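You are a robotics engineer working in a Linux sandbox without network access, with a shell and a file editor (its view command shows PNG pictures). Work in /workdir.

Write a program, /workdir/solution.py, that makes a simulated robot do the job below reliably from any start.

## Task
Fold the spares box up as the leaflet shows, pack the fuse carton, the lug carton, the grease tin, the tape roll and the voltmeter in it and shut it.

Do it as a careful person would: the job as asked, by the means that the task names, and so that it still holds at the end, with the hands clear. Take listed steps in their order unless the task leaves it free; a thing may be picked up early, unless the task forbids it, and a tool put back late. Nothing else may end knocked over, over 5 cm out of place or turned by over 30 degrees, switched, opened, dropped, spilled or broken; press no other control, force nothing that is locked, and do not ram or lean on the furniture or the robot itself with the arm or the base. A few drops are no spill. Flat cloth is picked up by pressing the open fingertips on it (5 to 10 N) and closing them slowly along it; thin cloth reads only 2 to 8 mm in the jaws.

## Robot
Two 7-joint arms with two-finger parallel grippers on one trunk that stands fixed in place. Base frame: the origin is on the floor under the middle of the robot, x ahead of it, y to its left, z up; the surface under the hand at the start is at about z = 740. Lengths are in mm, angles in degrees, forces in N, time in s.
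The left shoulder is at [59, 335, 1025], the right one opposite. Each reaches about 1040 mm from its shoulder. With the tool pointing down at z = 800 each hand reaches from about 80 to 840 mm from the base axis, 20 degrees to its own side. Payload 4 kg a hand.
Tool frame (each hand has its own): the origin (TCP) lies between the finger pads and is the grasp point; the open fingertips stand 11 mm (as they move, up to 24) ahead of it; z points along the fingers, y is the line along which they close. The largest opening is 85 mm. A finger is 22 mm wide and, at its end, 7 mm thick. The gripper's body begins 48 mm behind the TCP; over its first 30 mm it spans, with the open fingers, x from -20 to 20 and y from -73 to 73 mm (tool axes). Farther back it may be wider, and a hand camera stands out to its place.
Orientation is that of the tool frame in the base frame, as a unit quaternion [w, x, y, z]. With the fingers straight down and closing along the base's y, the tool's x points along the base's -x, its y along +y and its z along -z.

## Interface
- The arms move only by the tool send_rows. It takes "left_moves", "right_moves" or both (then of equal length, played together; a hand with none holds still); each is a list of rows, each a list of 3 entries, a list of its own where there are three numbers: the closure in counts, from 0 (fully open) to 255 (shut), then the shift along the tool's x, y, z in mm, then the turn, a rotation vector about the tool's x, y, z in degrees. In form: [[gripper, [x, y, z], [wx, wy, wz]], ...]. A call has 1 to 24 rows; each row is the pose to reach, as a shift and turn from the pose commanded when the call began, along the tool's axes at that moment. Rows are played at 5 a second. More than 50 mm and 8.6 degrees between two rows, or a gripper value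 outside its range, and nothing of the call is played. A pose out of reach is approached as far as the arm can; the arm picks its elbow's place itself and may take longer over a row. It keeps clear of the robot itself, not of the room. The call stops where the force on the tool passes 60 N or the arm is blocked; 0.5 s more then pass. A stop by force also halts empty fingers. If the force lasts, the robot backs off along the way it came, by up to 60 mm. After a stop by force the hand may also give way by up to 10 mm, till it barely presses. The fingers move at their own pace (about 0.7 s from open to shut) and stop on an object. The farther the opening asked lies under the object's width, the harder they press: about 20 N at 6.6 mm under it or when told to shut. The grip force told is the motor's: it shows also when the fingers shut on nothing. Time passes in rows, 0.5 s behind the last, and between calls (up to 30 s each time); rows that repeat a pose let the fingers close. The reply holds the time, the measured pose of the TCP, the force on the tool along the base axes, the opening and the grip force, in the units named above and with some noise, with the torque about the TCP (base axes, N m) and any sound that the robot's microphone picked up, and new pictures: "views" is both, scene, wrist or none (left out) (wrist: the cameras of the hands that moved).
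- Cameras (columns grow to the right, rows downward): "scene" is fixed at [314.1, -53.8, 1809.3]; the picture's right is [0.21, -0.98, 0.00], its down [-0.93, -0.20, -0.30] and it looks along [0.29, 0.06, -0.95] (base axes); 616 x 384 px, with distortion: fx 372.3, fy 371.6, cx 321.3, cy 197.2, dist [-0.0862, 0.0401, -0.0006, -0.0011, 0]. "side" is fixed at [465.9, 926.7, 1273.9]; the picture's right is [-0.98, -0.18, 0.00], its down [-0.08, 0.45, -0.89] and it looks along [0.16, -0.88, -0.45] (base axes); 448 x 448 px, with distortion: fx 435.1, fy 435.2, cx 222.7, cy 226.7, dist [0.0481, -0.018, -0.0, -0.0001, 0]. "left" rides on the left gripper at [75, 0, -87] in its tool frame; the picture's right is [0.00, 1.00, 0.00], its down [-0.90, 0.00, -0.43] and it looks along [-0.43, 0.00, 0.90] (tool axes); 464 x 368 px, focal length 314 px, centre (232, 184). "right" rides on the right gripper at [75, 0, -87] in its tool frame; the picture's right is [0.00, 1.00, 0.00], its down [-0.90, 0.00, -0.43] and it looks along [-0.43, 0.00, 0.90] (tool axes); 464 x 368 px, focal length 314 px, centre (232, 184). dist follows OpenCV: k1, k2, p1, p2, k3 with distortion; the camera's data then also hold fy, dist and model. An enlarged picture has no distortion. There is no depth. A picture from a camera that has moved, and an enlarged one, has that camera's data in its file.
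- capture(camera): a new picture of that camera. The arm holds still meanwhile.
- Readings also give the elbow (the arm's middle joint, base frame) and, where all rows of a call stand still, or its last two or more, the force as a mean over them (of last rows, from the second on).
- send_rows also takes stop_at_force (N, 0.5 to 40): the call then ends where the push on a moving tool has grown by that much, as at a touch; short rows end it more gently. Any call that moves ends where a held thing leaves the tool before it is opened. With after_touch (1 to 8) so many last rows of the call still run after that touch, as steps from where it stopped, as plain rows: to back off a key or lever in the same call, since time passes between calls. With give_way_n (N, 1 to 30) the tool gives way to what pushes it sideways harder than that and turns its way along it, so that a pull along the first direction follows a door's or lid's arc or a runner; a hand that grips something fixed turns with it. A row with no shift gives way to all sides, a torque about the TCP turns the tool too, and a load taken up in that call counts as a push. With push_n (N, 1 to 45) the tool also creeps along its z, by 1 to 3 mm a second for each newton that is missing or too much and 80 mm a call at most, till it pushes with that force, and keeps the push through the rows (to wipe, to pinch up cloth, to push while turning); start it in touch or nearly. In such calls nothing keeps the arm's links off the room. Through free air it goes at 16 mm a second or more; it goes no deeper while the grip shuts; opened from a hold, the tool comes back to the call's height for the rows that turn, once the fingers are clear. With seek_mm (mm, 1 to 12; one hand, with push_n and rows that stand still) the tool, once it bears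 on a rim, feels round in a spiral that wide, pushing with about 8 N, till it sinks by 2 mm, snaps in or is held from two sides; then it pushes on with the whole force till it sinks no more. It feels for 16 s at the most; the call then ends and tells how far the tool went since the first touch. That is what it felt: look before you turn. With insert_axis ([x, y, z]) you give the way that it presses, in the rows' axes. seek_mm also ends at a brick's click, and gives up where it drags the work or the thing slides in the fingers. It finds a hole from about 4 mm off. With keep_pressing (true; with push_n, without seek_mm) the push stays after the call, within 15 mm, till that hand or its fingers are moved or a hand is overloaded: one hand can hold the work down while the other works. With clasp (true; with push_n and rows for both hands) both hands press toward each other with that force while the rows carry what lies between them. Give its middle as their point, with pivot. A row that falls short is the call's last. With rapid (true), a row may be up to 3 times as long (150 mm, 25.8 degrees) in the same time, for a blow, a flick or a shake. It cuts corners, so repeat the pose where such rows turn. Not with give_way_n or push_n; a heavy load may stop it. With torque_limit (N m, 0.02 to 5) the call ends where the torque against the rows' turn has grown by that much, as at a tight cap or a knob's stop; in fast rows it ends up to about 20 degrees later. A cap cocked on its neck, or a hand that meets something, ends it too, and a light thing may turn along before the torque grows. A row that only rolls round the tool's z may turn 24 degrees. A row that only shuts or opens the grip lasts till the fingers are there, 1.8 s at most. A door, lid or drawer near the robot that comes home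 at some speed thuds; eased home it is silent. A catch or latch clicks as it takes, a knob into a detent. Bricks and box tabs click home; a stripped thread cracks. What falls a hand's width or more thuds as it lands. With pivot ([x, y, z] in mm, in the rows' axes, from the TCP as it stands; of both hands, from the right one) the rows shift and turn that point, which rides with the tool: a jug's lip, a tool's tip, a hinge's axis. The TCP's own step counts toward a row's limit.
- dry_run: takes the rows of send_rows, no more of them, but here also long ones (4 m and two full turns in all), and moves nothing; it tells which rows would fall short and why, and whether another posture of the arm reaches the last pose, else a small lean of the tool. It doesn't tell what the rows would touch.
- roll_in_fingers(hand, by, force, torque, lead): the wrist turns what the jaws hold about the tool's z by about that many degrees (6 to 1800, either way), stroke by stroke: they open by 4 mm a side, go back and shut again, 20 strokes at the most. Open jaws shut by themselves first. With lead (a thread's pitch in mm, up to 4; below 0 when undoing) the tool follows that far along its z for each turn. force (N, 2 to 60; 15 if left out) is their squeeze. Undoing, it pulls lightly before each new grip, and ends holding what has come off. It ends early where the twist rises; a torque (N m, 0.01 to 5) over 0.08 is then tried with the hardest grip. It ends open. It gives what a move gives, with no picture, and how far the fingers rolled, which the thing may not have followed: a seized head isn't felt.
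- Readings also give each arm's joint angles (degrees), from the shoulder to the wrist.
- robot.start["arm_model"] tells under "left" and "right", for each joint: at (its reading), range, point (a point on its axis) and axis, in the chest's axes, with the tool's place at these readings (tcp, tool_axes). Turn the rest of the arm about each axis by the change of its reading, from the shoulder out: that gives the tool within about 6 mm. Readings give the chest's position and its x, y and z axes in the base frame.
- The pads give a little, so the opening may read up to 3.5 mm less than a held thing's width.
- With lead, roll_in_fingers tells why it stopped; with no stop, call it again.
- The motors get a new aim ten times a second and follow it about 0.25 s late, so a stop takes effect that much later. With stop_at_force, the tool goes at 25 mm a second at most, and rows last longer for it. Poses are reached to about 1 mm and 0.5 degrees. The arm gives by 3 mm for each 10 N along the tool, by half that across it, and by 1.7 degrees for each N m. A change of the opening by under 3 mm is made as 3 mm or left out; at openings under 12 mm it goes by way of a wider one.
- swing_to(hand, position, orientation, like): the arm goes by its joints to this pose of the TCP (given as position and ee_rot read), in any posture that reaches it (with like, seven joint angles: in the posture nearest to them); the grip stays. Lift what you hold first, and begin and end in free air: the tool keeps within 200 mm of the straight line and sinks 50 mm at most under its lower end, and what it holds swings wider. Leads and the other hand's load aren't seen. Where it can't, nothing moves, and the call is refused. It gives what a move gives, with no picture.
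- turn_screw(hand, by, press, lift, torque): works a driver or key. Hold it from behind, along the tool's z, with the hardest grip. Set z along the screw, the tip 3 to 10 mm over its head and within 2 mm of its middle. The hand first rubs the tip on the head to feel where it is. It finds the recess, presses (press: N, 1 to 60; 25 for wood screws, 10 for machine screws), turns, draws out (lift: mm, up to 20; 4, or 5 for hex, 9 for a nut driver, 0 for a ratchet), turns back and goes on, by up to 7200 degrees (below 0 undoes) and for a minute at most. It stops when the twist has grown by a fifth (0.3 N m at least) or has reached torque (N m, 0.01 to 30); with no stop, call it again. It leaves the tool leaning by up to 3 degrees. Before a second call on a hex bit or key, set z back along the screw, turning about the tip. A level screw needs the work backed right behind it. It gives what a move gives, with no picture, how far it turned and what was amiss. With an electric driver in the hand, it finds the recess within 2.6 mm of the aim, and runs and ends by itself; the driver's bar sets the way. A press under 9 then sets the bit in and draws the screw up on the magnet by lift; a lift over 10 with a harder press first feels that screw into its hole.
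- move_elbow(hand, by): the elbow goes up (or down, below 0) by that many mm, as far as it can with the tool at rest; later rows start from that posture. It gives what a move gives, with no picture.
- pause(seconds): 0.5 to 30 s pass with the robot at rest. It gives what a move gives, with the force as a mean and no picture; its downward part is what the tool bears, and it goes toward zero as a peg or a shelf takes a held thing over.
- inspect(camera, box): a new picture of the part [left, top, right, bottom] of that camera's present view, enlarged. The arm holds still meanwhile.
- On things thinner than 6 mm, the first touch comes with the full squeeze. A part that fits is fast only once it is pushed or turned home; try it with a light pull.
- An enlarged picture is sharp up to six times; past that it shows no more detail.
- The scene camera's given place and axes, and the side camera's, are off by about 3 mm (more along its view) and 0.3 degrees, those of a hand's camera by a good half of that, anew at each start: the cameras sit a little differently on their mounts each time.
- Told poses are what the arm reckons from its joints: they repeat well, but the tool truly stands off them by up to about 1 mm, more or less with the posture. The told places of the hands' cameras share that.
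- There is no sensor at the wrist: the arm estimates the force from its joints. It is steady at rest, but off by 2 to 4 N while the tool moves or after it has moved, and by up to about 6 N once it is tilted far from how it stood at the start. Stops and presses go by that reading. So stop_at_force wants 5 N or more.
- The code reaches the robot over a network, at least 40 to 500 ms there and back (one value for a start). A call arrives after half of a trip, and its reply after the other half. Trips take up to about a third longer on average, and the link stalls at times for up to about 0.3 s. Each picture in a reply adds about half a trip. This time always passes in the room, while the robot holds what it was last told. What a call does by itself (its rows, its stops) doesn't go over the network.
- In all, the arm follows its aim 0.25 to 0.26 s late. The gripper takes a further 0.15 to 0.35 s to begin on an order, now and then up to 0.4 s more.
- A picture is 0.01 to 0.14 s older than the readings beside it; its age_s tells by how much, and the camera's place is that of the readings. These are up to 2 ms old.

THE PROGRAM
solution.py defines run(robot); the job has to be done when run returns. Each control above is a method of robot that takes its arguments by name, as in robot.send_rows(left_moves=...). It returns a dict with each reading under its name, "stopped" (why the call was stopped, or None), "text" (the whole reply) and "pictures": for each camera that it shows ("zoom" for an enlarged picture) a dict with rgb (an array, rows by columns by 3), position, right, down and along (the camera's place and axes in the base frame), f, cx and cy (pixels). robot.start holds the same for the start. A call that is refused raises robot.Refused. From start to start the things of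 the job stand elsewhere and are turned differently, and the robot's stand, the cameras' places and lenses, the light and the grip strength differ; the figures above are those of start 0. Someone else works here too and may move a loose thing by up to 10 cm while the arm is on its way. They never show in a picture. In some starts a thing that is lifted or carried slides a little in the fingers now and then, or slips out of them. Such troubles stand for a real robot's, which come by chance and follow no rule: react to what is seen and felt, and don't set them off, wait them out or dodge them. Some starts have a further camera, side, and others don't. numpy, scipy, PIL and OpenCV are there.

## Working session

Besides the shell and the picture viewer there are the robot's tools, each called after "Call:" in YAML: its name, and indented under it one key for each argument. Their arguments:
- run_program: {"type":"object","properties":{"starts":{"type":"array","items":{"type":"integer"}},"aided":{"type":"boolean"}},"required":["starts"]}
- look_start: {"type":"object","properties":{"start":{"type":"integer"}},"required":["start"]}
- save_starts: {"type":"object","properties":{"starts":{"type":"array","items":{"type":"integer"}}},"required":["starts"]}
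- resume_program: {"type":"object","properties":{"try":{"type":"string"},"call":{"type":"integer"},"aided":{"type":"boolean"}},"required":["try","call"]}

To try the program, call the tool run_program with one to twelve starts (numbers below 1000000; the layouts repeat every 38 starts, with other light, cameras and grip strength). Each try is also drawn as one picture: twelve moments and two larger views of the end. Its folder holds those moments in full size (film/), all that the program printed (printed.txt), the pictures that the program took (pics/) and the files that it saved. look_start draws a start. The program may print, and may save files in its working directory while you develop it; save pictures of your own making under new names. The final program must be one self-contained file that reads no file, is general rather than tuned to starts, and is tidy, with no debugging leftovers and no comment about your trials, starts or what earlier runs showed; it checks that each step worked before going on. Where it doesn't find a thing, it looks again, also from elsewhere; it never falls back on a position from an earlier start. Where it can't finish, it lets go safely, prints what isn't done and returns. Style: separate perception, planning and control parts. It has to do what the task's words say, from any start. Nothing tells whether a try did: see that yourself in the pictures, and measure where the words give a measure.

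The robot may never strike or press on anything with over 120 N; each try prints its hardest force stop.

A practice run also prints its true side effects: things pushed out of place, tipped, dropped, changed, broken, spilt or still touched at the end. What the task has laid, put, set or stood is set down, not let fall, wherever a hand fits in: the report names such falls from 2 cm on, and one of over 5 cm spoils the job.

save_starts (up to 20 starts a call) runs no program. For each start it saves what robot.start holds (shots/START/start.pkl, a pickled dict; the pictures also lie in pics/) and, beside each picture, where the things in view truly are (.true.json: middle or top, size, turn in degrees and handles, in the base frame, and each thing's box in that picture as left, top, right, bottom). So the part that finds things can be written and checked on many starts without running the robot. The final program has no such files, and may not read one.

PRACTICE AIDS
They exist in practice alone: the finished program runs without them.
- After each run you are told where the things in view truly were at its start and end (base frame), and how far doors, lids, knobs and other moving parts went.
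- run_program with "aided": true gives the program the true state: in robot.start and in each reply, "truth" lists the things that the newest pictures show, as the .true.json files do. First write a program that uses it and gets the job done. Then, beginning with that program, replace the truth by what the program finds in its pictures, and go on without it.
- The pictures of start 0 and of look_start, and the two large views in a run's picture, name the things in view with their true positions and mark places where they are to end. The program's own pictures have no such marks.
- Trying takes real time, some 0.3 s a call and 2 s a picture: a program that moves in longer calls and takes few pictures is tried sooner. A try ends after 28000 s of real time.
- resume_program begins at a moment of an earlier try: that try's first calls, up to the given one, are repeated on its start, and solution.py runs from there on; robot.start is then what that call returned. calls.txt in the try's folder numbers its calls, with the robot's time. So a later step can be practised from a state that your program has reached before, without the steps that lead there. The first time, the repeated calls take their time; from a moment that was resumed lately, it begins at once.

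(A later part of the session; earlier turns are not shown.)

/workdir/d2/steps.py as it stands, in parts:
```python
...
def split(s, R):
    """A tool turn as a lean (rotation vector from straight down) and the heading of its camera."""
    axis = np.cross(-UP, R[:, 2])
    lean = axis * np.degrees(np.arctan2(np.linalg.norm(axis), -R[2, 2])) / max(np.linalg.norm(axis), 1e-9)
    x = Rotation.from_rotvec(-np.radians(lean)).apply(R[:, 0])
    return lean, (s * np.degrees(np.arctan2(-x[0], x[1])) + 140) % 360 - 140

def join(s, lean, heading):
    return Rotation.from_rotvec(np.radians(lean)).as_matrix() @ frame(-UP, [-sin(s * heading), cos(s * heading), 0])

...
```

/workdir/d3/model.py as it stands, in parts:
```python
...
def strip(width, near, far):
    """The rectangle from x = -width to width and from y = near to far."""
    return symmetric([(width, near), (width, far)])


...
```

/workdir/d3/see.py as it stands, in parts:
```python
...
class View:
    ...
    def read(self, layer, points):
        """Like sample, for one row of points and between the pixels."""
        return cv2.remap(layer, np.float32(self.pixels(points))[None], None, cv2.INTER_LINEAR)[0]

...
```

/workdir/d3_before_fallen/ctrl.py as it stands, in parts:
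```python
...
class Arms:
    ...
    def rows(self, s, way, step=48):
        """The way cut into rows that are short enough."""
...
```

```bash
cd /workdir; cat d3/geom.py d3/model.py d3/poses.py d3/plan.py
```

```text
"""Folds the spares box as its leaflet shows, packs the five spares and shuts it.

Parts: geometry, models, perception, planning, control, and the job itself.
Lengths are in mm and angles in degrees. The box's frame has its origin on the table under
the middle of the base, y toward the lid, x to the right and z up.
"""
import contextlib
import itertools
import re
from collections import namedtuple

import cv2
import numpy as np
from scipy.spatial.transform import Rotation

# ======================================================================== geometry

LEFT, RIGHT = -1, 1
NAME = {LEFT: 'left', RIGHT: 'right'}
TABLE = 740.0
X, Y, UP = np.eye(3)
Spot = namedtuple('Spot', 'x y yaw')     # where something lies, in the base frame


def vec(*values):
    return np.array(values, float)


def sin(deg):
    return np.sin(np.radians(deg))


def cos(deg):
    return np.cos(np.radians(deg))


def wrap(deg, period=360):
    """The equivalent angle nearest to zero."""
    return (deg + period / 2) % period - period / 2


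def span(first, last, step):
    """Evenly spaced values from first to last, at most a step apart."""
    return np.linspace(first, last, 1 + max(1, int(np.ceil(abs(last - first) / step))))


def rotation(vector):
    return Rotation.from_rotvec(np.radians(vector)).as_matrix()


def rotvec(R):
    return np.degrees(Rotation.from_matrix(R).as_rotvec())


class Pose:
    """A rigid placement; that of a hand may also carry the closure of its jaws."""

    def __init__(self, p, R, grip=None):
        self.p, self.R, self.grip = np.asarray(p, float), R, grip

    def __mul__(self, other):
        return Pose(self.at(other.p), self.R @ other.R, other.grip)

    def inverse(self):
        return Pose(-self.R.T @ self.p, self.R.T)

    def at(self, points):
        return self.p + np.asarray(points, float) @ self.R.T

    def shifted(self, *step):
        return Pose(self.p + np.ravel(step), self.R, self.grip)

    def gripping(self, grip):
        return Pose(self.p, self.R, grip)


def on_table(x, y, yaw):
    return Pose([x, y, TABLE], rotation(UP * yaw))


def apart(a, b):
    return np.hypot(a.x - b.x, a.y - b.y)


def hinged(point, axis, angle):
    """The motion that turns space about an axis through a point."""
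    R = rotation(np.asarray(axis, float) * angle)
    return Pose(point - R @ np.asarray(point, float), R)


# ======================================================================== models

CARD = 3.0          # thickness of the card
SIDE = 101.5        # the creases round the base lie at x = +-SIDE and y = +-END
END = 74.0
RIM = 48.3          # height of the rolled front wall
LID_CREASE = 119.1
FLAP_CREASE = 256.8
WING_CREASE = 97.0
MIDDLE = vec(0, 61, 0)      # middle of the flat blank
SQUARE = -90.0              # the yaw at which the lid points away from the robot

Panel = namedtuple('Panel', 'parent crease flat outline')


def symmetric(half):
    """An outline from its right half."""
    return half + [(-x, y) for x, y in reversed(half)]


def strip(width, near, far):
    """The rectangle from x = -width to width and from y = near to far."""
    return symmetric([(width, near), (width, far)])


def blank_panels():
    """Each panel with its parent, a point of its crease, the way it lies from there, and its flat outline."""
    panels = {
        'base': Panel(None, None, None, strip(SIDE, -END, END)),
        'front wall': Panel('base', (0, -END), -Y, strip(103.3, -END, -119.3)),
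        'wall top': Panel('front wall', (0, -119.3), -Y, strip(99, -119.3, -125.9)),
        'inner wall': Panel('wall top', (0, -125.9), -Y, symmetric(
            [(99, -125.9), (96, -170.3), (73, -170.3), (71, -173.3), (39, -173.3), (37, -170.3)])),
        'back wall': Panel('base', (0, END), Y, strip(101.8, END, LID_CREASE)),
        'lid': Panel('back wall', (0, LID_CREASE), Y, strip(98, LID_CREASE, 258)),
        'lid flap': Panel('lid', (0, FLAP_CREASE), Y, symmetric([(92.8, FLAP_CREASE), (80.7, 295.7)])),
    }
    for s, name in NAME.items():
        def mirrored(*points):
            return [(s * x, y) for x, y in points]
        panels[name + ' side'] = Panel('base', (s * SIDE, 0), s * X, mirrored(
            (SIDE, -71), (147.3, -71), (147.3, 71), (SIDE, 71)))
        panels[name + ' front ear'] = Panel(name + ' side', (0, -70.7), -Y, mirrored(
            (105.2, -70.7), (145.7, -70.7), (145.7, -109.5), (135.5, -130), (105.2, -130)))
        panels[name + ' back ear'] = Panel(name + ' side', (0, 70.5), Y, mirrored(
            (105.2, 70.5), (145.7, 70.5), (145.7, 104), (135.5, 124.3), (105.2, 124.3)))
        panels[name + ' lid wing'] = Panel('lid', (s * WING_CREASE, 0), s * X, mirrored(
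            (97, 126.5), (104, 128), (115, 134), (125, 146), (134.8, 165), (134.8, 237), (97, 251.9)))
    return panels


PANELS = blank_panels()
CREASES = [name for name in PANELS if name != 'base']


def folded(angles):
    """Where the flat blank's points go, panel by panel, in the box's frame."""
    poses = {'base': Pose(np.zeros(3), np.eye(3))}
    for name in CREASES:
        parent, crease, flat, _ = PANELS[name]
        poses[name] = poses[parent]
        if angles.get(name):
            poses[name] = poses[parent] * hinged(vec(*crease, CARD / 2), np.cross(flat, UP), angles[name])
    return poses


# A spare's size, its place and yaw in the box, and the jaws' direction from its length; in packing order.
# The places leave room for the fingers beside the walls and beside the spares that are packed earlier.
Spare = namedtuple('Spare', 'length width height round place yaw jaws')
SPARES = {
    'fuse carton': Spare(66, 40, 18, False, (45, -33), 0, 0),
    'lug carton': Spare(70, 38, 20, False, (-43, -33.5), 0, 0),
    'grease tin': Spare(48, 48, 19, True, (-60, 28), 50, 0),
    'tape roll': Spare(52, 52, 19, True, (-4.5, 30), 136, 0),
    'voltmeter': Spare(58, 36, 20, False, (60, 25), 90, 90),
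}

# The spares that show neither colour nor marks when upside down, and how much lighter than the table they then are.
UNDERSIDES = {'grease tin': 0.3, 'voltmeter': -0.75}

# The display and the lettering on the voltmeter's dark top: half length, edges across, and paleness.
VOLTMETER_FACE = [(22.3, -6, 13.3, 1.0), (20, -14, -9.5, 0.6)]

# The leaflet's stand: its width and depth, its sheet's lean, and the dark drawings low on the sheet.
# Its frame has the origin at the right end of the front edge, with x along that edge.
STAND = (420, 193)
SHEET_LEAN = 30
DRAWINGS = [[(60, 15), (153, 15), (153, 84), (60, 84)],
            [(253, 52), (330, 85), (369, 50), (369, 40), (293, 14), (253, 42)],
            [(12, 148), (70, 170), (102, 140), (102, 130), (42, 110), (12, 137)]]

OPEN, SHUT = 0, 255
TIP = vec(0, 0, 23.6)       # the end of the shut fingers in the tool's frame, and their corners
TIP_CORNERS = np.array([[x, y, z] for x in (-11, 11) for y, z in ((-13, 18), (-4.3, 23.6), (4.3, 23.6), (13, 18))])
INWARD, AWAY, OUTWARD = 90, 0, -90      # where a hand's camera faces


def closure(opening):
    """The gripper's order, in counts, for an opening."""
    return SHUT if opening <= 0 else int(round((85 - opening) * 3))


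def tip_depth(opening):
    """How far the fingertips stand ahead of the TCP at this opening."""
    return np.sqrt(57 ** 2 - (opening / 2 - 6.4) ** 2) - 33


# ======================================================================== planning: hand poses


def hand(s, heading, side=0, toward=0):
    """The turn of a hand that leans to its own side and toward the robot, with its camera at that heading."""
    x = vec(-sin(s * heading), cos(heading), 0)
    return rotation(Y * s * side) @ rotation(X * toward) @ np.column_stack([x, np.cross(x, UP), -UP])


def lean_and_heading(s, R):
    """A hand's turn, split into its lean, as a rotation vector, and its camera's heading."""
    axis = np.cross(R[:, 2], UP)
    size = max(np.linalg.norm(axis), 1e-9)
    lean = axis / size * np.degrees(np.arctan2(size, -R[2, 2]))
    x = rotation(-lean) @ R[:, 0]
    return lean, wrap(s * np.degrees(np.arctan2(-x[0], x[1])) - 40) + 40


def placed(point, R, tool_point=TIP, grip=SHUT):
    """The hand with that turn and with a point of its own frame at a point."""
    return Pose(point - R @ np.asarray(tool_point, float), R, grip)


def touching(point, normal, R):
    """The shut fingers touch a plane at a point, from the side that its normal points to."""
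    depth = -(TIP_CORNERS @ R.T) @ normal
    weight = np.exp((depth - depth.max()) / 1.5)
    contact = weight @ TIP_CORNERS / weight.sum()
    return placed(point + (depth.max() + (R @ contact) @ normal) * normal, R, contact)


def jaw(point, R, toward, opening):
    """The open hand with the end of one pad at a point: that of the finger on the side `toward`."""
    side = np.sign(R[:, 1] @ toward)
    return placed(point, R, [0, side * max(opening, 10) / 2, tip_depth(opening)], closure(opening))


def grounded(pose, height):
    """The shut hand shifted up or down till its lowest corner is at that height."""
    return pose.shifted(0, 0, height - pose.at(TIP_CORNERS)[:, 2].min())


def pressing(point, R, depth=13):
    """Poses that set the shut fingers on a point; the arm's give turns the depth into a steady push."""
    touch = touching(point, UP, R)
    return [touch.shifted(0, 0, z) for z in (12, 2, -depth / 2, -depth)]


class Crease:
    """A crease through a point; its panel lies along `flat` at 0 degrees and along `raised` at 90."""

    def __init__(self, point, flat, raised=UP):
        self.point, self.flat, self.raised = vec(*point), flat, raised

    def outward(self, angle):
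        return sin(angle) * self.flat - cos(angle) * self.raised

    def at(self, angle, radius, gap=0.0):
        """A point on the panel's outer face, or that far off it."""
        along = cos(angle) * self.flat + sin(angle) * self.raised
        return self.point + radius * along + (CARD / 2 + gap) * self.outward(angle)

    def push(self, angle, radius, R, gap=0.0):
        """The shut hand against the panel's outer face."""
        return touching(self.at(angle, radius, gap), self.outward(angle), R)


def transit(s, here, there, height):
    """A way up, round and across to a place over `there`, with the fingertips at least that high.

    The hand rolls the way that its last joint allows. Between leans of different directions
    it stands upright, which keeps the wrist from flipping over.
    """
    here, there = (pose.shifted(0, 0, max(0, height - pose.at(TIP)[2])) for pose in (here, there))
    (lean, first), (new_lean, last) = lean_and_heading(s, here.R), lean_and_heading(s, there.R)
    way = [here]
    if abs(last - first) > 15:
        way += [Pose(here.p, rotation(lean) @ hand(s, h), there.grip) for h in span(first, last, 92)[1:]]
    sizes = np.linalg.norm(lean), np.linalg.norm(new_lean)
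    if min(sizes) > 15 and lean @ new_lean < 0.5 * sizes[0] * sizes[1]:
        way.append(Pose((here.p + there.p) / 2, hand(s, last), there.grip))
    return way + [there]


# ======================================================================== planning: the table

WORK = on_table(0, 0, SQUARE)   # the base frame with the directions of a box that lies square
SHOULDER = {LEFT: vec(60, 335, 1025), RIGHT: vec(60, -335, 1025)}
WRIST = vec(0, 0, -310)         # the wrist's middle in the tool's frame
REACH = 705                     # the farthest that the wrist should go from its shoulder

HOLDS = [vec(-147.3, 55, 0), vec(147.3, 55, 0), vec(0, -170.3, 0), vec(0, 295.7, 0)]    # where the blank is held

# Rectangles in the box's frame: the blank with the fingers that slide it, the room that the folds need
# for the fingers and for the hands, and the walls of the folded box.
BLANK = [strip(148, -131, 125), strip(104, -174, 296), strip(135, 125, 252), strip(178, 42, 68), strip(13, -201, 326)]
FINGER_ROOM = BLANK + [strip(215, -20, 20), strip(180, 130, 205), strip(75, -205, 0)]
HAND_ROOM = BLANK + [strip(212, 0, 170), strip(170, 0, 200)]
WALLS = [strip(SIDE, -END, 9 - END), strip(SIDE, END - 6, END),
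         *([(s * SIDE, -END), (s * (SIDE - CARD), END)] for s in NAME)]


def distance(rectangles, spot, points):
    """From each of the points to the nearest of the rectangles, which are given in the spot's own frame."""
    local = on_table(*spot).inverse().at(points)[..., :2]
    nearest = np.inf
    for corners in rectangles:
        beyond = np.maximum(np.min(corners, axis=0) - local, local - np.max(corners, axis=0))
        gap = np.linalg.norm(np.maximum(beyond, 0), axis=-1) + np.minimum(beyond.max(axis=-1), 0)
        nearest = np.minimum(nearest, gap)
    return nearest


def rim_points(rectangles, spot):
    """Points along the edges of rectangles that lie at a spot."""
    corners = np.array(rectangles, float)
    points = np.concatenate([corners + t * (np.roll(corners, 1, axis=1) - corners) for t in np.arange(0, 1, 0.125)])
    return on_table(*spot).at(np.pad(points.reshape(-1, 2), ((0, 0), (0, 1))))


def footprint(name):
    spare = SPARES[name]
    shrink = 0.88 if spare.round else 1
    return [strip(shrink * spare.length / 2, -shrink * spare.width / 2, shrink * spare.width / 2)]


def from_stand(stand, points):
    """Distance from the stand, whose spot is the right end of its front edge, with x along that edge."""
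    if not stand:
        return np.full(np.shape(points)[:-1], np.inf)
    return distance([[(0, 0), (STAND[0], -STAND[1])]], stand, points)


def between(first, last, t):
    """The blank part of the way from one spot to another, turning about its middle."""
    a, b = (on_table(*spot).at(MIDDLE) for spot in (first, last))
    yaw = first.yaw + t * wrap(last.yaw - first.yaw)
    x, y, _ = a + t * (b - a) - rotation(UP * yaw) @ MIDDLE
    return Spot(x, y, yaw)


def sweep(route):
    """The spots that the blank passes along a route."""
    spots = []
    for a, b in zip(route, route[1:]):
        length = apart(a, b) + 4 * abs(wrap(b.yaw - a.yaw))
        spots += [between(a, b, t) for t in span(0, 1, 40 / max(length, 40))]
    return spots


def room_left(route, points):
    """How far the points stay from the blank on its route, and from the fingers' room at its end."""
    gaps = [distance(BLANK, spot, points) for spot in sweep(route)]
    return np.min(gaps + [distance(FINGER_ROOM, route[-1], points)], axis=0)


def in_the_way(route, spares):
    """The spares that have to be set aside before the blank can take a route."""
    names = list(spares)
    points = np.array([rim_points(footprint(name), spares[name]) for name in names])
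    return [name for name, gap in zip(names, room_left(route, points).min(axis=1)) if gap < 8]


def plan_route(blank, spares, stand):
    """Where the blank is to be folded, and its way there: clear of the stand and, if it can be, of the spares."""
    def squeeze(shape, spot, margin):
        return max(0, margin - from_stand(stand, rim_points(shape, spot)).min())

    def cost(route):
        goal = route[-1]
        margin = min(15, from_stand(stand, rim_points(BLANK, blank)).min())
        return (squeeze(HAND_ROOM, goal, 15) + max(squeeze(BLANK, spot, margin) for spot in sweep(route))
                + 4 * len(in_the_way(route, spares)) + 3 * len(route) + 0.01 * apart(goal, blank)
                + ((goal.y + 60) / 45) ** 2 + ((goal.x - 495) / 12) ** 2)
    goals = [Spot(x, y, SQUARE) for x in (485, 495, 505) for y in range(-170, -29, 10)]
    goals = sorted(goals, key=lambda goal: cost([blank, goal]))[:3]
    routes = [[blank, goal] for goal in goals]
    for goal, t, dx, dy in itertools.product(goals[:1], (0, 0.5, 1), (-80, -40, 0, 40), (-100, -50, 0, 50)):
        via = between(blank, goal, 0.5)
        via = between(via, Spot(via.x, via.y, blank.yaw + t * wrap(goal.yaw - blank.yaw)), 1)
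        routes.append([blank, Spot(via.x + dx, via.y + dy, via.yaw), goal])
    return min(routes, key=cost)


def parking(name, spares, stand, route, limit=720):
    """The nearest free spot for a spare, no nearer to the table's front edge than things are known to lie."""
    spot = spares[name]
    front = min([other.x for other in spares.values()] + [route[0].x - 30])
    grid = np.array([(x, y, TABLE) for x in np.arange(front, limit, 10) for y in np.arange(-480, 441, 10)])
    room = [room_left(route, grid) - 55, from_stand(stand, grid) - 85]
    room += [np.hypot(grid[:, 0] - other.x, grid[:, 1] - other.y) - 110 for key, other in spares.items() if key != name]
    cost = np.hypot(grid[:, 0] - spot.x, grid[:, 1] - spot.y) - 20 * np.minimum(0, room).sum(axis=0)
    return Spot(*grid[cost.argmin(), :2], spot.yaw)


def stretch(s, pose):
    """How far a hand's pose takes the wrist from its shoulder."""
    return np.linalg.norm(pose.at(WRIST) - SHOULDER[s])


def in_reach(s, pose):
    """The pose, leaned about the fingertips toward its shoulder as far as the reach asks."""
    axis = np.cross(UP, SHOULDER[s] - pose.p)
    for lean in range(0, 40, 2):
        leaned = hinged(pose.at(TIP), axis / np.linalg.norm(axis), lean) * pose
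        if stretch(s, leaned) < REACH:
            break
    return leaned


def upright(s, x, y, height, jaws):
    """The upright hand with the jaws along that direction of the base frame."""
    return placed(vec(x, y, TABLE + height), rotation(UP * jaws) @ np.column_stack([Y, X, -UP]))


def finger_room(name, jaws, spares, stand, box):
    """The gap between the open fingers round a spare and whatever lies near it."""
    spot, reach = spares[name], SPARES[name].length / 2 + 21
    points = rim_points([strip(reach, -12, 12)], Spot(spot.x, spot.y, jaws))
    gaps = [distance(footprint(key), other, points).min() for key, other in spares.items() if key != name]
    return min(gaps + [from_stand(stand, points).min() - 10, distance(WALLS, box, points).min(), 25])


def plan_grasp(name, spares, stand, box, goal, present):
    """The hand and the jaws' directions at the spare and at its goal; `present` has the hands' poses."""
    spare, spot = SPARES[name], spares[name]
    options = []
    for s, first, last in itertools.product(NAME, range(0, 360, 15 if spare.round else 180), (0, 180)):
        pick, place = spot.yaw + spare.jaws + first, goal.yaw + spare.jaws + last
        poses = upright(s, spot.x, spot.y, 100, pick), upright(s, goal.x, goal.y, 100, place)
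        headings = [lean_and_heading(s, WORK.R.T @ pose.R)[1] for pose in (present[s], *poses)]
        camera = from_stand(stand, poses[0].at(95 * X))
        cost = (max(stretch(s, pose) for pose in poses) + 0.5 * stretch(s, poses[0])
                + 0.1 * np.abs(np.diff(headings)).sum() + 5 * sum(max(0, abs(h - 30) - 110) for h in headings[1:])
                - 5 * finger_room(name, pick, spares, stand, box) + 5 * max(0, 10 - camera))
        options.append((cost, s, pick, place))
    return min(options)[1:]
```

```bash
cd /workdir; cat d3/ctrl.py d3/job.py
```

```text
# ======================================================================== control

GRIP_ROWS = 7       # rows that the fingers may need to follow an order
TOUCH = 12          # the force in N that counts as a touch


class Blocked(Exception):
    """A move ended early: something was in the way, or a pose was out of reach."""


class Arms:
    """Moves the hands through poses of the base frame and keeps track of what they were last told."""

    def __init__(self, robot):
        self.robot, self.reply, self.clicks = robot, robot.start, 0
        self.aim = {s: self.measured(s).gripping(closure(min(85, self.opening(s)))) for s in NAME}

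    def measured(self, s):
        w, x, y, z = self.reply[NAME[s] + '_ee_rot']
        return Pose(self.reply[NAME[s] + '_position'], Rotation.from_quat([x, y, z, w]).as_matrix())

    def force(self, s):
        return vec(*self.reply[NAME[s] + '_contact_force'])

    def opening(self, s):
        return self.reply[NAME[s] + '_opening']

    def joints(self, s):
        return vec(*self.reply[NAME[s] + '_joint angles'])

    def call(self, control, **arguments):
        """Use one of the robot's controls, keep its readings and count the clicks that it heard."""
        self.reply = getattr(self.robot, control)(**arguments)
        self.clicks += sum(line.count('click') for line in self.reply['text'].split('\n') if 'heard' in line)

    def wait(self, seconds):
        self.call('pause', seconds=seconds)

    def picture(self, camera):
        return self.robot.capture(camera=camera)['pictures'][camera]

    def drop_drift(self):
        """In free air a hand is where it was told to be, so a difference is an error of the reckoning."""
        for s in NAME:
            if np.linalg.norm(self.measured(s).p - self.aim[s].p) > 3:
                self.aim[s] = self.measured(s).gripping(self.aim[s].grip)

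    def rows(self, s, way, step=48):
        """The way cut into rows that are short enough."""
        rows, a = [], self.aim[s]
        for b in way:
            turn, shift = rotvec(a.R.T @ b.R), b.p - a.p
            only_rolls = np.linalg.norm(shift) < 0.01 and np.hypot(*turn[:2]) < 0.01
            count = max(np.linalg.norm(shift) / step, np.linalg.norm(turn) / (23 if only_rolls else 8.4))
            count = max(1, int(np.ceil(count - 1e-6)))
            grip = a.grip if b.grip is None else b.grip
            rows += [Pose(a.p + shift * k, a.R @ rotation(turn * k), grip) for k in np.arange(1, count + 1) / count]
            a = rows[-1]
        return rows

    def move(self, ways, step=48):
        """Play a way for one hand, or for each at the same time; card that slips in the jaws doesn't end it."""
        rows = {s: self.rows(s, way, step) for s, way in ways.items()}
        for _ in range(12):
            count = max(map(len, rows.values()))
            rows = {s: r + [r[-1]] * (count - len(r)) for s, r in rows.items()}
            aims = dict(self.aim)
            played = self.send({s: r[:24] for s, r in rows.items()})
            if played == count:
                return
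            rest = {s: rows[s][played:] if s in rows else [aims[s]] for s in NAME
                    if s in rows or self.reply['stopped']}
            rows = {s: self.rows(s, way, step) for s, way in rest.items()}
        raise Blocked('the move keeps being stopped')

    def feel(self, s, pose):
        """Move one hand slowly toward a pose till it touches something; returns how far it fell short."""
        try:
            self.send({s: self.rows(s, [pose], 12)}, stop_at_force=TOUCH)
        except Blocked:
            pass
        return np.linalg.norm(self.aim[s].p - pose.p)

    def send(self, rows, **options):
        """Play one call; returns how many of its rows are done."""
        moves = {}
        for s, poses in rows.items():
            steps = [self.aim[s].inverse() * pose for pose in poses]
            moves[NAME[s] + '_moves'] = [[q.grip, q.p.tolist(), rotvec(q.R).tolist()] for q in steps]
        self.call('send_rows', **moves, **options)
        played, stopped = len(poses), self.reply['stopped']
        if stopped:
            row = re.search(r'row (\d+)', stopped)
            played = int(row.group(1)) - 1 if row else 0
        for s in NAME:
            told = rows[s][min(played, len(poses) - 1)] if s in rows else self.aim[s]
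            short = NAME[s] + ' hand out of reach' in self.reply['text']
            self.aim[s] = self.measured(s).gripping(told.grip) if stopped or short else told
        if stopped and 'left the tool' not in stopped:
            raise Blocked(stopped.split(';')[0])
        if 'out of reach' in self.reply['text']:
            raise Blocked('a pose is out of reach')
        return played

    def swing(self, s, pose, like):
        """Take up the pose, in free air, in the posture nearest to those joint angles."""
        x, y, z, w = Rotation.from_matrix(pose.R).as_quat()
        try:
            self.call('swing_to', hand=NAME[s], position=pose.p.tolist(), orientation=[w, x, y, z], like=list(like))
        except self.robot.Refused:
            return
        self.aim[s] = self.measured(s).gripping(self.aim[s].grip) if self.reply['stopped'] else pose


# ======================================================================== control: looking, sliding and carrying

ELBOW_UP = vec(-9, 21, 0, 75, -25, 88, 101)     # joint angles for the first lookout
ELBOW_OUT = vec(-40, 62, -79, 87, 31, 54, 52)   # and for the pose over the box
LOOKOUTS = [(250, 520), (420, 470), (310, 600), (170, 440)]     # aside and ahead of the robot
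HOVER = 95                                      # height of the fingertips while a spare is looked at or carried
GRASP = 6                                       # height of the fingertips over the foot of a held spare


def lookout(s, number=0):
    """A pose from which a hand's camera sees much of the table."""
    aside, ahead = LOOKOUTS[number % len(LOOKOUTS)]
    return placed(vec(s * aside, ahead, 340), hand(s, INWARD, 25), grip=OPEN)


def take_posture(arms):
    """Bring both hands high over the table, cameras inward, elbows up and wrists the right way round."""
    hands, ways = Hands(arms, WORK), {}
    for s in NAME:
        here = hands.aim(s)
        here = here.shifted(0, 0, max(0, 240 - here.at(TIP)[2]))
        lean, heading = lean_and_heading(s, here.R)
        rolls = INWARD - heading + vec(-360, 0, 360)
        roll = rolls[np.abs(arms.joints(s)[6] + rolls - ELBOW_UP[6]).argmin()]
        ways[s] = [Pose(here.p, rotation(lean) @ hand(s, heading + part), OPEN) for part in span(0, roll, 92)]
        ways[s].append(lookout(s))
    hands.go(ways)
    settle_posture(arms, ELBOW_UP, 25)


def settle_posture(arms, posture, leeway):
    """Swing an arm whose joints have strayed from a posture back into it; its hand stays where it is."""
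    for s in NAME:
        if np.abs(arms.joints(s) - posture).max() > leeway:
            arms.swing(s, arms.aim[s], posture)


def withdraw(arms):
    """Let go of whatever card is pinched and draw both hands back from the table, as far as they get."""
    hands = Hands(arms, WORK)

    def loosened(s):
        opening = arms.opening(s)
        return hands.aim(s).gripping(closure(min(85, opening + 20))) if opening > 2 else hands.aim(s)

    def drawn_back(s):
        return hands.aim(s) * Pose(-35 * UP, np.eye(3))

    def raised(s):
        return hands.aim(s).shifted(0, 0, max(0, 130 - hands.aim(s).at(TIP)[2]))
    for pose in (loosened, drawn_back, raised):
        with contextlib.suppress(Blocked):
            hands.go({s: [pose(s)] for s in NAME})


def slide_blank(arms, first, last):
    """Hold the blank lightly between two fingers, by opposite edges, and slide it."""
    turn = wrap(last.yaw - first.yaw)
    quarter = rotation(UP * 90 * round((SQUARE - first.yaw - turn / 2) / 90))
    length = apart(first, last) + 2 * abs(turn)

    def at(s, t, gap, height=0.2):
        frame, outward = on_table(*between(first, last, t)), s * quarter @ X
        edge = max(HOLDS, key=lambda point: point @ outward)
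        R = frame.R.T @ in_reach(s, frame * placed(edge, quarter @ hand(s, INWARD))).R
        return WORK.inverse() * frame * grounded(touching(edge + gap * outward, outward, R), height)
    hands = Hands(arms, WORK)
    hands.reach({s: [at(s, 0, 9, height) for height in (30, 8)] for s in NAME}, 60)
    hands.go({s: [at(s, 0, gap) for gap in (9, 4, 0, -2.5)] + [at(s, t, -2.5) for t in span(0, 1, 15 / max(30, length))]
              + [at(s, 1, -2.5), at(s, 1, 3), at(s, 1, 9), at(s, 1, 9, 30)] for s in NAME})


class Carrier:
    """One hand that carries one spare."""

    def __init__(self, arms, eyes, s, name):
        self.arms, self.eyes, self.s, self.name = arms, eyes, s, name
        self.hands, self.spare = Hands(arms, WORK), SPARES[name]
        self.width = self.spare.width if self.spare.jaws else self.spare.length

    def over(self, spot, jaws, height, play):
        """The hand over a spot, with its fingertips at that height and its jaws that much wider than the spare."""
        pose = upright(self.s, spot.x, spot.y, height + tip_depth(self.width + max(play, 0)) - TIP[2], jaws)
        return WORK.inverse() * in_reach(self.s, pose).gripping(closure(self.width + play))

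    def go(self, *way):
        self.hands.go({self.s: way})

    def feel(self, pose):
        return self.arms.feel(self.s, WORK * pose)

    def grip(self, play):
        self.go(self.hands.aim(self.s).gripping(closure(self.width + play)))

    def rise(self):
        here = self.hands.aim(self.s)
        self.go(*(here.shifted(0, 0, t * (HOVER - here.at(TIP)[2])) for t in (0.17, 0.5, 1)))

    def holds(self):
        """Whether the spare is in the jaws; if it isn't, it counts as fallen."""
        held = abs(self.arms.opening(self.s) - self.width) < 4.5
        if not held:
            self.eyes.fallen.add(self.name)
        return held

    def take(self, jaws):
        """Pick the spare up, looking at it twice on the way down; tells whether it is held."""
        s, spot = self.s, self.eyes.spares[self.name]
        floor = self.eyes.floor(spot)
        play = 8 if floor else 14
        self.hands.reach({s: [self.over(spot, jaws, HOVER, play)], -s: [lookout(-s).shifted(-s * 50, 0, -100)]}, HOVER)
        for leeway, height in ((25, 55 if floor else 34), (8, floor + GRASP)):
            seen = self.eyes.look_at_spare(s, self.name, floor)
            if not seen or apart(seen, spot) > leeway:
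                break
            jaws += 0 if self.spare.round else wrap(seen.yaw - spot.yaw, 180)
            spot = seen
            self.go(self.over(spot, jaws, min(self.hands.aim(s).at(TIP)[2], 55), play))
            if self.feel(self.over(spot, jaws, height, play)) > 3:
                break
        else:
            self.grip(-9)
            if self.holds():
                self.rise()
                return self.holds()
            self.grip(play)
        self.rise()
        return False

    def put(self, goal, jaws):
        """Set the spare down at its goal, allowing for how it sits in the jaws; tells whether it is let go."""
        s, floor = self.s, self.eyes.floor(goal)
        self.hands.reach({s: [self.over(goal, jaws, 75, -9)]}, HOVER - 10)
        if not self.holds():
            return True
        seen = self.eyes.look_at_spare(s, self.name, 75 - GRASP)
        along = self.arms.aim[s].R[:2, 0]
        slid = np.subtract(seen[:2], goal[:2]) @ along if seen else 0
        if 3 < abs(slid) < 25:
            goal = Spot(*(goal[:2] - slid * along), goal.yaw)
        self.go(self.over(goal, jaws, 62 if floor else 30, -9))
        landed = self.feel(self.over(goal, jaws, floor + GRASP - 1, -9)) < 12
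        if landed:
            self.grip(7)
        self.rise()
        return landed or not self.holds()


# ======================================================================== the job


class Unfinished(Exception):
    """The job can't be carried on."""


# What the lid may look like: shut, come over, fallen half way back, and open.
LID_STATES = [dict(zip(('back wall', 'lid', 'lid flap'), angles))
              for angles in ((88, 93, 85), (88, 58, 62), (45, 30, 70), (10, 15, 70))]


def both(*parts):
    return [f'{NAME[s]} {part}' for s in NAME for part in parts]


class Job:
    """The steps of the job; each looks at what it has done, and tries again if that isn't enough."""

    def __init__(self, robot):
        self.arms = Arms(robot)
        self.eyes = Eyes(self.arms)

    @property
    def hands(self):
        return Hands(self.arms, on_table(*self.eyes.box))

    def angle(self, crease):
        return self.eyes.angles.get(crease, 0)

    def attempt(self, action, *arguments):
        """Carry out an action; if it is blocked, draw back, and leave it to the next look to judge."""
        try:
            return action(*arguments)
        except Blocked:
            withdraw(self.arms)

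    # ---------------------------------------------------------------- looking

    def survey(self, wanted=()):
        """Look over the table, and again from elsewhere as long as something isn't found."""
        for number in range(len(LOOKOUTS) + 1):
            self.attempt(Hands(self.arms, WORK).reach, {s: [lookout(s, number)] for s in NAME}, 110)
            if number == 0:
                settle_posture(self.arms, ELBOW_UP, 25)
            self.eyes.survey()
            missing = [name for name in wanted if name not in self.eyes.spares] + ['box'] * (not self.eyes.box)
            if not missing and self.eyes.stand:
                return
        if missing:
            raise Unfinished(f'the {missing[0]} is not found')

    def hover_over_box(self, y=60, height=190):
        self.attempt(self.hands.reach, {s: [placed(vec(s * 100, y, height), hand(s, INWARD, 38))] for s in NAME}, 110)
        self.arms.drop_drift()

    def overlook(self, *guesses, y=60, height=190):
        """Look down on the box from both sides, and measure its place and the creases that the guesses name."""
        for ahead, higher in ((0, 0), (-30, 70), (30, 30)):
            self.hover_over_box(y + ahead, height + higher)
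            if min(self.arms.joints(s)[5] for s in NAME) < 0:
                self.survey()
                self.hover_over_box(y + ahead, height + higher)
            if self.eyes.look_at_box(*guesses):
                return
        raise Unfinished('the box is not seen well enough')

    # ---------------------------------------------------------------- moving things

    def carry(self, name, goal):
        """One try at bringing a spare to a goal; tells whether it is seen there."""
        eyes, origin = self.eyes, self.eyes.spares[name]
        s, pick, place = plan_grasp(name, eyes.spares, eyes.stand, eyes.box, goal, self.arms.aim)
        carrier = Carrier(self.arms, eyes, s, name)
        if not carrier.take(pick):
            return False
        for spot, jaws in ((goal, place), (origin, pick)):
            with contextlib.suppress(Blocked):
                if carrier.put(spot, jaws):
                    break
        else:
            raise Unfinished(f'the {name} could not be set down')
        seen = eyes.look_at_spare(s, name, eyes.floor(goal))
        return bool(seen) and apart(seen, goal) < 10

    def place_blank(self):
        """Slide the blank square in front of the robot, setting aside the spares that lie in its way."""
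        eyes, route = self.eyes, []
        for _ in range(24):
            self.survey(SPARES)
            route = route or plan_route(eyes.box, eyes.spares, eyes.stand)[1:]
            here = eyes.box
            if len(route) > 1 and apart(here, route[0]) < 15 and abs(wrap(route[0].yaw - here.yaw)) < 5:
                route.pop(0)
            blockers, turn = in_the_way([here] + route, eyes.spares), abs(wrap(route[0].yaw - here.yaw))
            if blockers:
                self.attempt(self.carry, blockers[0], parking(blockers[0], eyes.spares, eyes.stand, [here] + route))
            elif apart(here, route[0]) > 15 or turn > 5:
                self.attempt(slide_blank, self.arms, here, between(here, route[0], 1 / np.ceil(max(turn, 1) / 45)))
            else:
                return
        raise Unfinished('the blank could not be brought into place')

    def pack(self):
        """Put the spares in the box one by one, till a look into it shows them all."""
        packed = []
        for _ in range(16):
            left = [name for name in SPARES if name not in packed]
            if not left:
                self.overlook({})
                packed = self.eyes.look_into_box()
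                if len(packed) == len(SPARES):
                    return
                continue
            name, box = left[0], self.eyes.box
            if name not in self.eyes.spares:
                self.survey([name])
            goal = Spot(*on_table(*box).at([*SPARES[name].place, 0])[:2], box.yaw + SPARES[name].yaw)
            if self.attempt(self.carry, name, goal):
                packed.append(name)
            else:
                self.overlook({})
        raise Unfinished('not all the spares are in the box')

    # ---------------------------------------------------------------- folding

    def spread_elbows(self):
        """A hand that leans toward the robot draws its elbow over the robot's middle, unless that starts far out."""
        settle_posture(self.arms, ELBOW_OUT, 10)

    def fold_sides(self):
        """Start the crease of each side by tilting the blank about it, then fold both up."""
        sides = {s: NAME[s] + ' side' for s in NAME}
        self.hover_over_box()
        self.eyes.calibrate()
        self.overlook(dict.fromkeys(sides.values(), 0))
        flat = dict(self.eyes.angles)
        for _ in range(8):
            started = [s for s in NAME if self.angle(sides[s]) - flat[sides[s]] >= 7]
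            left = [s for s in NAME if self.angle(sides[s]) < 68]
            if not left:
                return
            expected = {side: self.angle(side) for side in sides.values()}
            if not started:
                self.attempt(tilt_by_edge, self.hands)
            elif len(started) == 1:
                self.attempt(tilt_by_side, self.hands, started[0])
            else:
                for s in left:
                    self.attempt(fold_side, self.hands, s)
                expected = {**dict.fromkeys(sides.values(), 84), **dict.fromkeys(both('front ear', 'back ear'), -12)}
            self.overlook(expected)
        raise Unfinished('the sides are not folded up')

    def fold_ears(self):
        """Fold in both ears of each side."""
        for s in NAME:
            ears = {-1: NAME[s] + ' front ear', 1: NAME[s] + ' back ear'}
            for _ in range(3):
                for end in [end for end in ears if self.angle(ears[end]) < 65]:
                    self.attempt(fold_ear, self.hands, s, end)
                self.overlook({NAME[s] + ' side': 80, **dict.fromkeys(ears.values(), 88)})
                if min(map(self.angle, ears.values())) >= 65:
                    break
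            else:
                raise Unfinished(f'the {NAME[s]} ears are not folded in')

    def lock_front_wall(self):
        """Roll the front wall over the ears till its tabs click home and it stays upright by itself."""
        locked = {'front wall': 89, 'wall top': 82, 'inner wall': 97, **dict.fromkeys(both('side'), 89)}
        for _ in range(4):
            self.spread_elbows()
            self.attempt(make_front_wall, self.hands, self.angle('front wall') > 30)
            self.overlook(locked)
            if self.arms.clicks >= 2 and self.angle('front wall') > 75:
                return
        raise Unfinished('the front wall is not locked')

    def fold_lid(self):
        """Fold the lid's flap and both of its wings in."""
        for part, usual, least in [('lid flap', 59, 35)] + [(wing, 87, 65) for wing in both('lid wing')]:
            for _ in range(3):
                if part == 'lid flap':
                    self.spread_elbows()
                    self.attempt(fold_flap, self.hands)
                else:
                    self.attempt(fold_wing, self.hands, LEFT if 'left' in part else RIGHT, self.angle('back wall'))
                self.overlook({part: usual, 'back wall': 17}, y=130)
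                if self.angle(part) >= least:
                    break
            else:
                raise Unfinished(f'the {part} is not folded')

    def lid_turn(self):
        """How far the lid has come over: 0 when it lies flat on the table, 180 when it is shut."""
        return self.angle('back wall') + self.angle('lid')

    def close_lid(self):
        """One try at shutting the box; the flap is tucked in only once the lid is seen to have come over."""
        if self.lid_turn() < 130:
            box = self.eyes.box
            self.spread_elbows()
            lower_lid(self.hands, self.angle('back wall'), self.angle('lid'))
            if not self.eyes.look_at_box(*LID_STATES[1:]) or self.lid_turn() < 130:
                raise Blocked('the lid has not come over')
            if apart(box, self.eyes.box) < 6:       # it hasn't moved, and the look from above was the better one
                self.eyes.box = box
        tuck_flap(self.hands)

    def shut(self):
        """Shut the lid, till it is seen to lie on the box with its flap turned in."""
        for _ in range(3):
            self.attempt(self.close_lid)
            self.overlook(*LID_STATES, height=225)
            if self.lid_turn() > 170 and self.angle('lid flap') > 55:
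                return
        raise Unfinished('the lid is not shut')

    def begin(self):
        """Take a first look with the pictures at hand, and bring the arms into their working posture."""
        self.eyes.survey(self.arms.robot.start['pictures'])
        take_posture(self.arms)


def run(robot):
    job = Job(robot)
    steps = [('look round', job.begin), ('make room', job.place_blank), ('fold the sides', job.fold_sides),
             ('fold the ears', job.fold_ears), ('lock the front wall', job.lock_front_wall),
             ('fold the flap and the wings', job.fold_lid), ('pack the spares', job.pack), ('shut the lid', job.shut)]
    for number, (_, step) in enumerate(steps):
        try:
            step()
        except (Blocked, Unfinished, robot.Refused) as reason:
            print(f'Stopped: {reason}. Not done:', ', '.join(name for name, _ in steps[number:]))
            with contextlib.suppress(robot.Refused):
                withdraw(job.arms)
            return
    print('The box is folded, packed and shut.')
```

```bash
cd /workdir; ls shots | wc -l; ls shots | tr '\n' ' '; echo; ls -d runs/*/ | wc -l; for d in runs/*/; do n=$(ls $d/look*.pkl 2>/dev/null | wc -l); [ $n -gt 20 ] && echo -n "$(basename $d):$n "; done; echo; du -sh runs; df -h /workdir | tail -1
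cat > tmp/w2.py <<'E'
import sys, pickle, glob, os
src = ''.join(open('/workdir/d3/' + a + '.py').read() for a in 'geom model see poses plan'.split())
exec(src)
def raw(p):
    r, g, b = cv2.split(np.log(cv2.GaussianBlur(np.float32(p['rgb']), (0, 0), 0.8) + 8))
    return r - b, g - (r + b) / 2, (r + g + b) / 3
def mode(p):
    w, g, l = raw(p); m = l > 4
    H = np.histogram(w[m], np.arange(-0.8, 1.01, 0.02))[0].astype(float); H = np.convolve(H, np.ones(5), 'same')
    c = -0.79 + 0.02 * H.argmax(); k = m & (abs(w - c) < 0.08)
    return np.array([np.median(t[k]) for t in (w, g, l)] + [k.sum() / m.sum()])
seen = set(); rows = []
for d in sorted(glob.glob('/workdir/runs/*_start*/'), reverse=True):
    st = int(d.split('start')[1].strip('/'))
    if st in seen or not os.path.exists(d + 'look03.pkl'): continue
    x = pickle.load(open(d + 'look02.pkl', 'rb'))
    if x.get('kind') != 'survey' or len(x['pictures']) < 3: continue
    seen.add(st)
    rows.append((st, {k: mode(p) for k, p in x['pictures'].items()}))
for st, r in sorted(rows, key=lambda a: a[0]):
    print(st, *[f"{k[0]} " + ' '.join(f'{v:5.2f}' for v in r[k]) + ' |' for k in ('left', 'right', 'scene')])
E
python tmp/w2.py
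```

```text
38
0 1 10 11 12 13 14 15 16 17 18 19 2 20 21 22 23 24 25 26 27 28 29 3 30 31 32 33 34 35 36 37 4 5 6 7 8 9 
124
030_start24:24 031_start23:27 031_start24:47 031_start4:35 032_start2:52 032_start24:52 032_start3:51 032_start33:45 032_start7:46 034_start38:44 034_start39:37 034_start43:47 034_start44:38 034_start46:42 034_start47:48 034_start48:42 034_start49:47 034_start50:45 034_start57:47 034_start61:56 046_start53:51 046_start54:42 046_start55:43 046_start56:43 046_start58:43 046_start59:55 046_start60:38 046_start63:46 046_start64:49 046_start65:48 046_start66:43 052_start101:48 052_start102:48 052_start42:43 052_start67:38 052_start68:38 052_start69:48 052_start70:44 052_start72:51 052_start73:41 052_start74:48 052_start75:43 052_start90:41 054_start76:43 054_start77:41 054_start78:44 054_start79:49 054_start81:46 054_start83:43 054_start84:38 054_start85:51 056_start78:27 062_start82:41 062_start86:38 062_start87:48 062_start88:43 062_start89:52 062_start91:48 062_start92:43 062_start93:46 062_start95:55 062_start96:43 062_start97:51 
3.9G	runs
/dev/vda        252G  5.5G   76G   7% /
0 l -0.07 -0.02  4.78  0.51 | r -0.05 -0.02  4.80  0.51 | s  0.07 -0.03  4.81  0.56 |
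1 l -0.04 -0.03  5.00  0.66 | r  0.02 -0.03  4.88  0.58 | s  0.14 -0.02  4.71  0.52 |
2 l -0.05 -0.03  4.81  0.53 | r -0.02 -0.02  4.49  0.71 | s -0.02 -0.02  4.59  0.47 |
3 l  0.02 -0.04  4.88  0.66 | r  0.02 -0.07  4.66  0.66 | s  0.05 -0.04  4.85  0.53 |
4 l -0.03 -0.02  4.61  0.58 | r  0.02 -0.02  4.36  0.75 | s  0.01 -0.02  4.59  0.70 |
7 l -0.04 -0.03  5.00  0.54 | r -0.01 -0.02  4.76  0.55 | s  0.03 -0.03  4.89  0.54 |
23 l -0.08 -0.03  5.05  0.63 | r  0.06 -0.02  4.82  0.62 | s  0.11 -0.02  4.69  0.57 |
24 l -0.01 -0.01  4.94  0.56 | r  0.05 -0.03  4.80  0.71 | s  0.04 -0.02  5.05  0.65 |
33 l  0.01 -0.03  5.18  0.81 | r  0.05 -0.04  4.85  0.61 | s -0.01 -0.02  5.10  0.62 |
38 l -0.04 -0.03  5.02  0.62 | r  0.01 -0.03  5.00  0.55 | s  0.17 -0.01  4.66  0.58 |
39 l -0.07 -0.03  4.94  0.60 | r  0.04 -0.03  4.49  0.55 | s  0.19 -0.03  4.66  0.47 |
42 l  0.02 -0.05  4.66  0.58 | r  0.07 -0.05  4.64  0.73 | s  0.13 -0.04  4.50  0.51 |
43 l  0.03 -0.04  4.80  0.58 | r  0.07 -0.03  4.77  0.63 | s  0.10 -0.02  4.78  0.46 |
44 l  0.07 -0.02  4.70  0.53 | r  0.08 -0.02  4.58  0.60 | s  0.22 -0.01  4.76  0.56 |
46 l  0.02 -0.03  4.97  0.59 | r  0.09 -0.03  4.46  0.58 | s  0.17 -0.02  4.52  0.47 |
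47 l -0.07 -0.03  5.02  0.61 | r -0.03 -0.02  4.80  0.64 | s -0.01 -0.02  4.94  0.59 |
48 l -0.06 -0.01  4.66  0.63 | r  0.16 -0.02  4.57  0.52 | s  0.14 -0.01  4.63  0.62 |
49 l  0.04 -0.02  5.20  0.71 | r  0.01 -0.02  4.85  0.54 | s  0.02 -0.01  5.00  0.62 |
50 l  0.04 -0.01  4.80  0.58 | r  0.07 -0.01  4.78  0.74 | s  0.08  0.00  4.94  0.57 |
51 l  0.04 -0.04  5.00  0.60 | r  0.09 -0.02  4.67  0.65 | s  0.25 -0.03  4.56  0.47 |
52 l  0.02 -0.04  4.65  0.67 | r  0.04 -0.03  4.64  0.52 | s  0.06 -0.03  4.70  0.57 |
53 l  0.07 -0.02  4.73  0.50 | r  0.12 -0.01  4.63  0.74 | s  0.25 -0.02  4.67  0.61 |
54 l  0.03 -0.02  4.90  0.57 | r  0.05 -0.03  4.66  0.70 | s -0.06 -0.01  4.76  0.56 |
55 l  0.03 -0.02  4.86  0.72 | r  0.11 -0.02  4.52  0.54 | s -0.01 -0.02  4.82  0.51 |
56 l -0.06 -0.03  4.96  0.57 | r  0.01 -0.05  4.75  0.63 | s  0.16 -0.04  4.55  0.55 |
57 l -0.04 -0.02  4.91  0.52 | r -0.13 -0.01  4.55  0.58 | s  0.27 -0.04  4.41  0.48 |
58 l -0.12 -0.03  4.62  0.54 | r -0.03 -0.02  4.65  0.70 | s -0.00 -0.02  4.73  0.73 |
59 l -0.06 -0.05  4.81  0.40 | r -0.10 -0.05  4.66  0.57 | s -0.02 -0.02  5.03  0.58 |
60 l -0.13 -0.01  4.98  0.61 | r -0.08 -0.02  4.79  0.59 | s -0.09 -0.01  4.99  0.50 |
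61 l -0.04 -0.03  4.90  0.66 | r -0.08 -0.01  4.66  0.64 | s -0.05 -0.02  4.93  0.67 |
63 l  0.01 -0.02  4.84  0.59 | r -0.02 -0.02  4.85  0.65 | s -0.03 -0.01  4.90  0.57 |
64 l -0.00 -0.04  4.54  0.51 | r  0.11 -0.03  4.61  0.76 | s -0.02 -0.03  4.53  0.69 |
65 l -0.07 -0.00  5.02  0.49 | r  0.09 -0.01  4.84  0.75 | s  0.02 -0.01  4.82  0.57 |
66 l  0.02 -0.02  4.89  0.63 | r  0.09 -0.01  4.93  0.80 | s  0.11 -0.02  4.97  0.71 |
67 l -0.01 -0.03  4.98  0.62 | r -0.03 -0.03  4.78  0.53 | s  0.15 -0.01  4.58  0.60 |
68 l -0.13 -0.01  4.92  0.61 | r  0.04 -0.03  4.62  0.42 | s  0.18 -0.03  4.52  0.51 |
69 l -0.00 -0.03  4.86  0.58 | r  0.11 -0.04  4.66  0.72 | s  0.15 -0.04  4.59  0.46 |
70 l -0.11 -0.02  4.97  0.58 | r -0.03 -0.03  4.85  0.48 | s  0.18 -0.01  4.66  0.50 |
72 l -0.06 -0.02  4.90  0.49 | r -0.07 -0.02  4.88  0.77 | s  0.02 -0.03  4.93  0.56 |
73 l  0.03 -0.04  4.88  0.70 | r  0.07 -0.03  4.57  0.56 | s  0.09 -0.04  4.97  0.53 |
74 l  0.05 -0.00  4.71  0.57 | r  0.13 -0.01  4.63  0.83 | s  0.14 -0.03  4.72  0.51 |
75 l -0.00 -0.04  4.79  0.54 | r  0.08 -0.03  4.75  0.64 | s  0.10 -0.02  4.75  0.67 |
76 l  0.03 -0.04  4.75  0.59 | r  0.04 -0.03  4.69  0.53 | s  0.19 -0.03  4.80  0.60 |
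77 l -0.05 -0.03  5.10  0.58 | r -0.03 -0.03  4.86  0.55 | s -0.02 -0.02  4.95  0.58 |
78 l -0.09 -0.05  4.82  0.48 | r -0.00 -0.04  4.30  0.60 | s  0.01 -0.04  4.58  0.51 |
79 l -0.04 -0.04  5.16  0.58 | r  0.11 -0.01  4.43  0.37 | s -0.05 -0.04  5.06  0.46 |
81 l -0.00 -0.04  4.56  0.59 | r  0.08 -0.03  4.70  0.63 | s  0.12 -0.03  4.63  0.65 |
82 l -0.04 -0.01  4.97  0.59 | r  0.02 -0.02  4.56  0.66 | s  0.00 -0.01  4.69  0.48 |
83 l -0.06 -0.03  4.97  0.58 | r -0.03 -0.03  4.81  0.59 | s  0.09 -0.04  5.00  0.70 |
84 l  0.08 -0.04  4.87  0.54 | r  0.05 -0.04  4.65  0.58 | s  0.22 -0.03  4.75  0.59 |
85 l -0.07 -0.03  4.97  0.62 | r -0.10 -0.01  4.67  0.68 | s -0.04 -0.03  4.78  0.66 |
86 l  0.06 -0.01  4.72  0.62 | r  0.11 -0.01  4.70  0.53 | s  0.16 -0.00  4.65  0.66 |
87 l -0.06 -0.02  4.92  0.61 | r  0.02 -0.03  4.91  0.54 | s  0.11 -0.01  4.60  0.54 |
88 l -0.03 -0.04  5.07  0.66 | r  0.04 -0.05  4.84  0.74 | s  0.03 -0.05  4.91  0.67 |
89 l  0.02 -0.02  4.96  0.60 | r  0.04 -0.02  4.84  0.60 | s  0.24 -0.01  4.74  0.59 |
90 l  0.00 -0.03  4.90  0.63 | r -0.02 -0.04  4.98  0.50 | s -0.05 -0.02  4.87  0.51 |
91 l -0.16 -0.05  4.86  0.44 | r  0.05 -0.05  4.54  0.69 | s -0.15 -0.02  4.74  0.71 |
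92 l -0.01 -0.03  4.85  0.67 | r -0.02 -0.03  4.78  0.76 | s  0.02 -0.03  4.86  0.62 |
93 l -0.19 -0.01  4.90  0.78 | r  0.09 -0.03  4.70  0.60 | s  0.17 -0.03  4.54  0.60 |
94 l -0.27  0.01  4.73  0.61 | r  0.06 -0.05  4.51  0.70 | s  0.16 -0.03  4.55  0.56 |
95 l -0.04 -0.02  4.89  0.51 | r  0.02 -0.03  4.90  0.59 | s -0.03 -0.01  5.32  0.44 |
96 l -0.02 -0.03  4.68  0.64 | r  0.01 -0.03  4.60  0.70 | s  0.08 -0.04  4.79  0.71 |
97 l -0.02 -0.01  4.54  0.55 | r -0.07 -0.01  4.40  0.85 | s -0.05 -0.01  5.24  0.53 |
101 l -0.04 -0.05  4.97  0.59 | r -0.12 -0.03  4.71  0.63 | s  0.05 -0.05  4.76  0.81 |
102 l  0.01 -0.03  4.75  0.50 | r  0.08 -0.01  4.59  0.73 | s -0.09 -0.00  4.72  0.54 |
```

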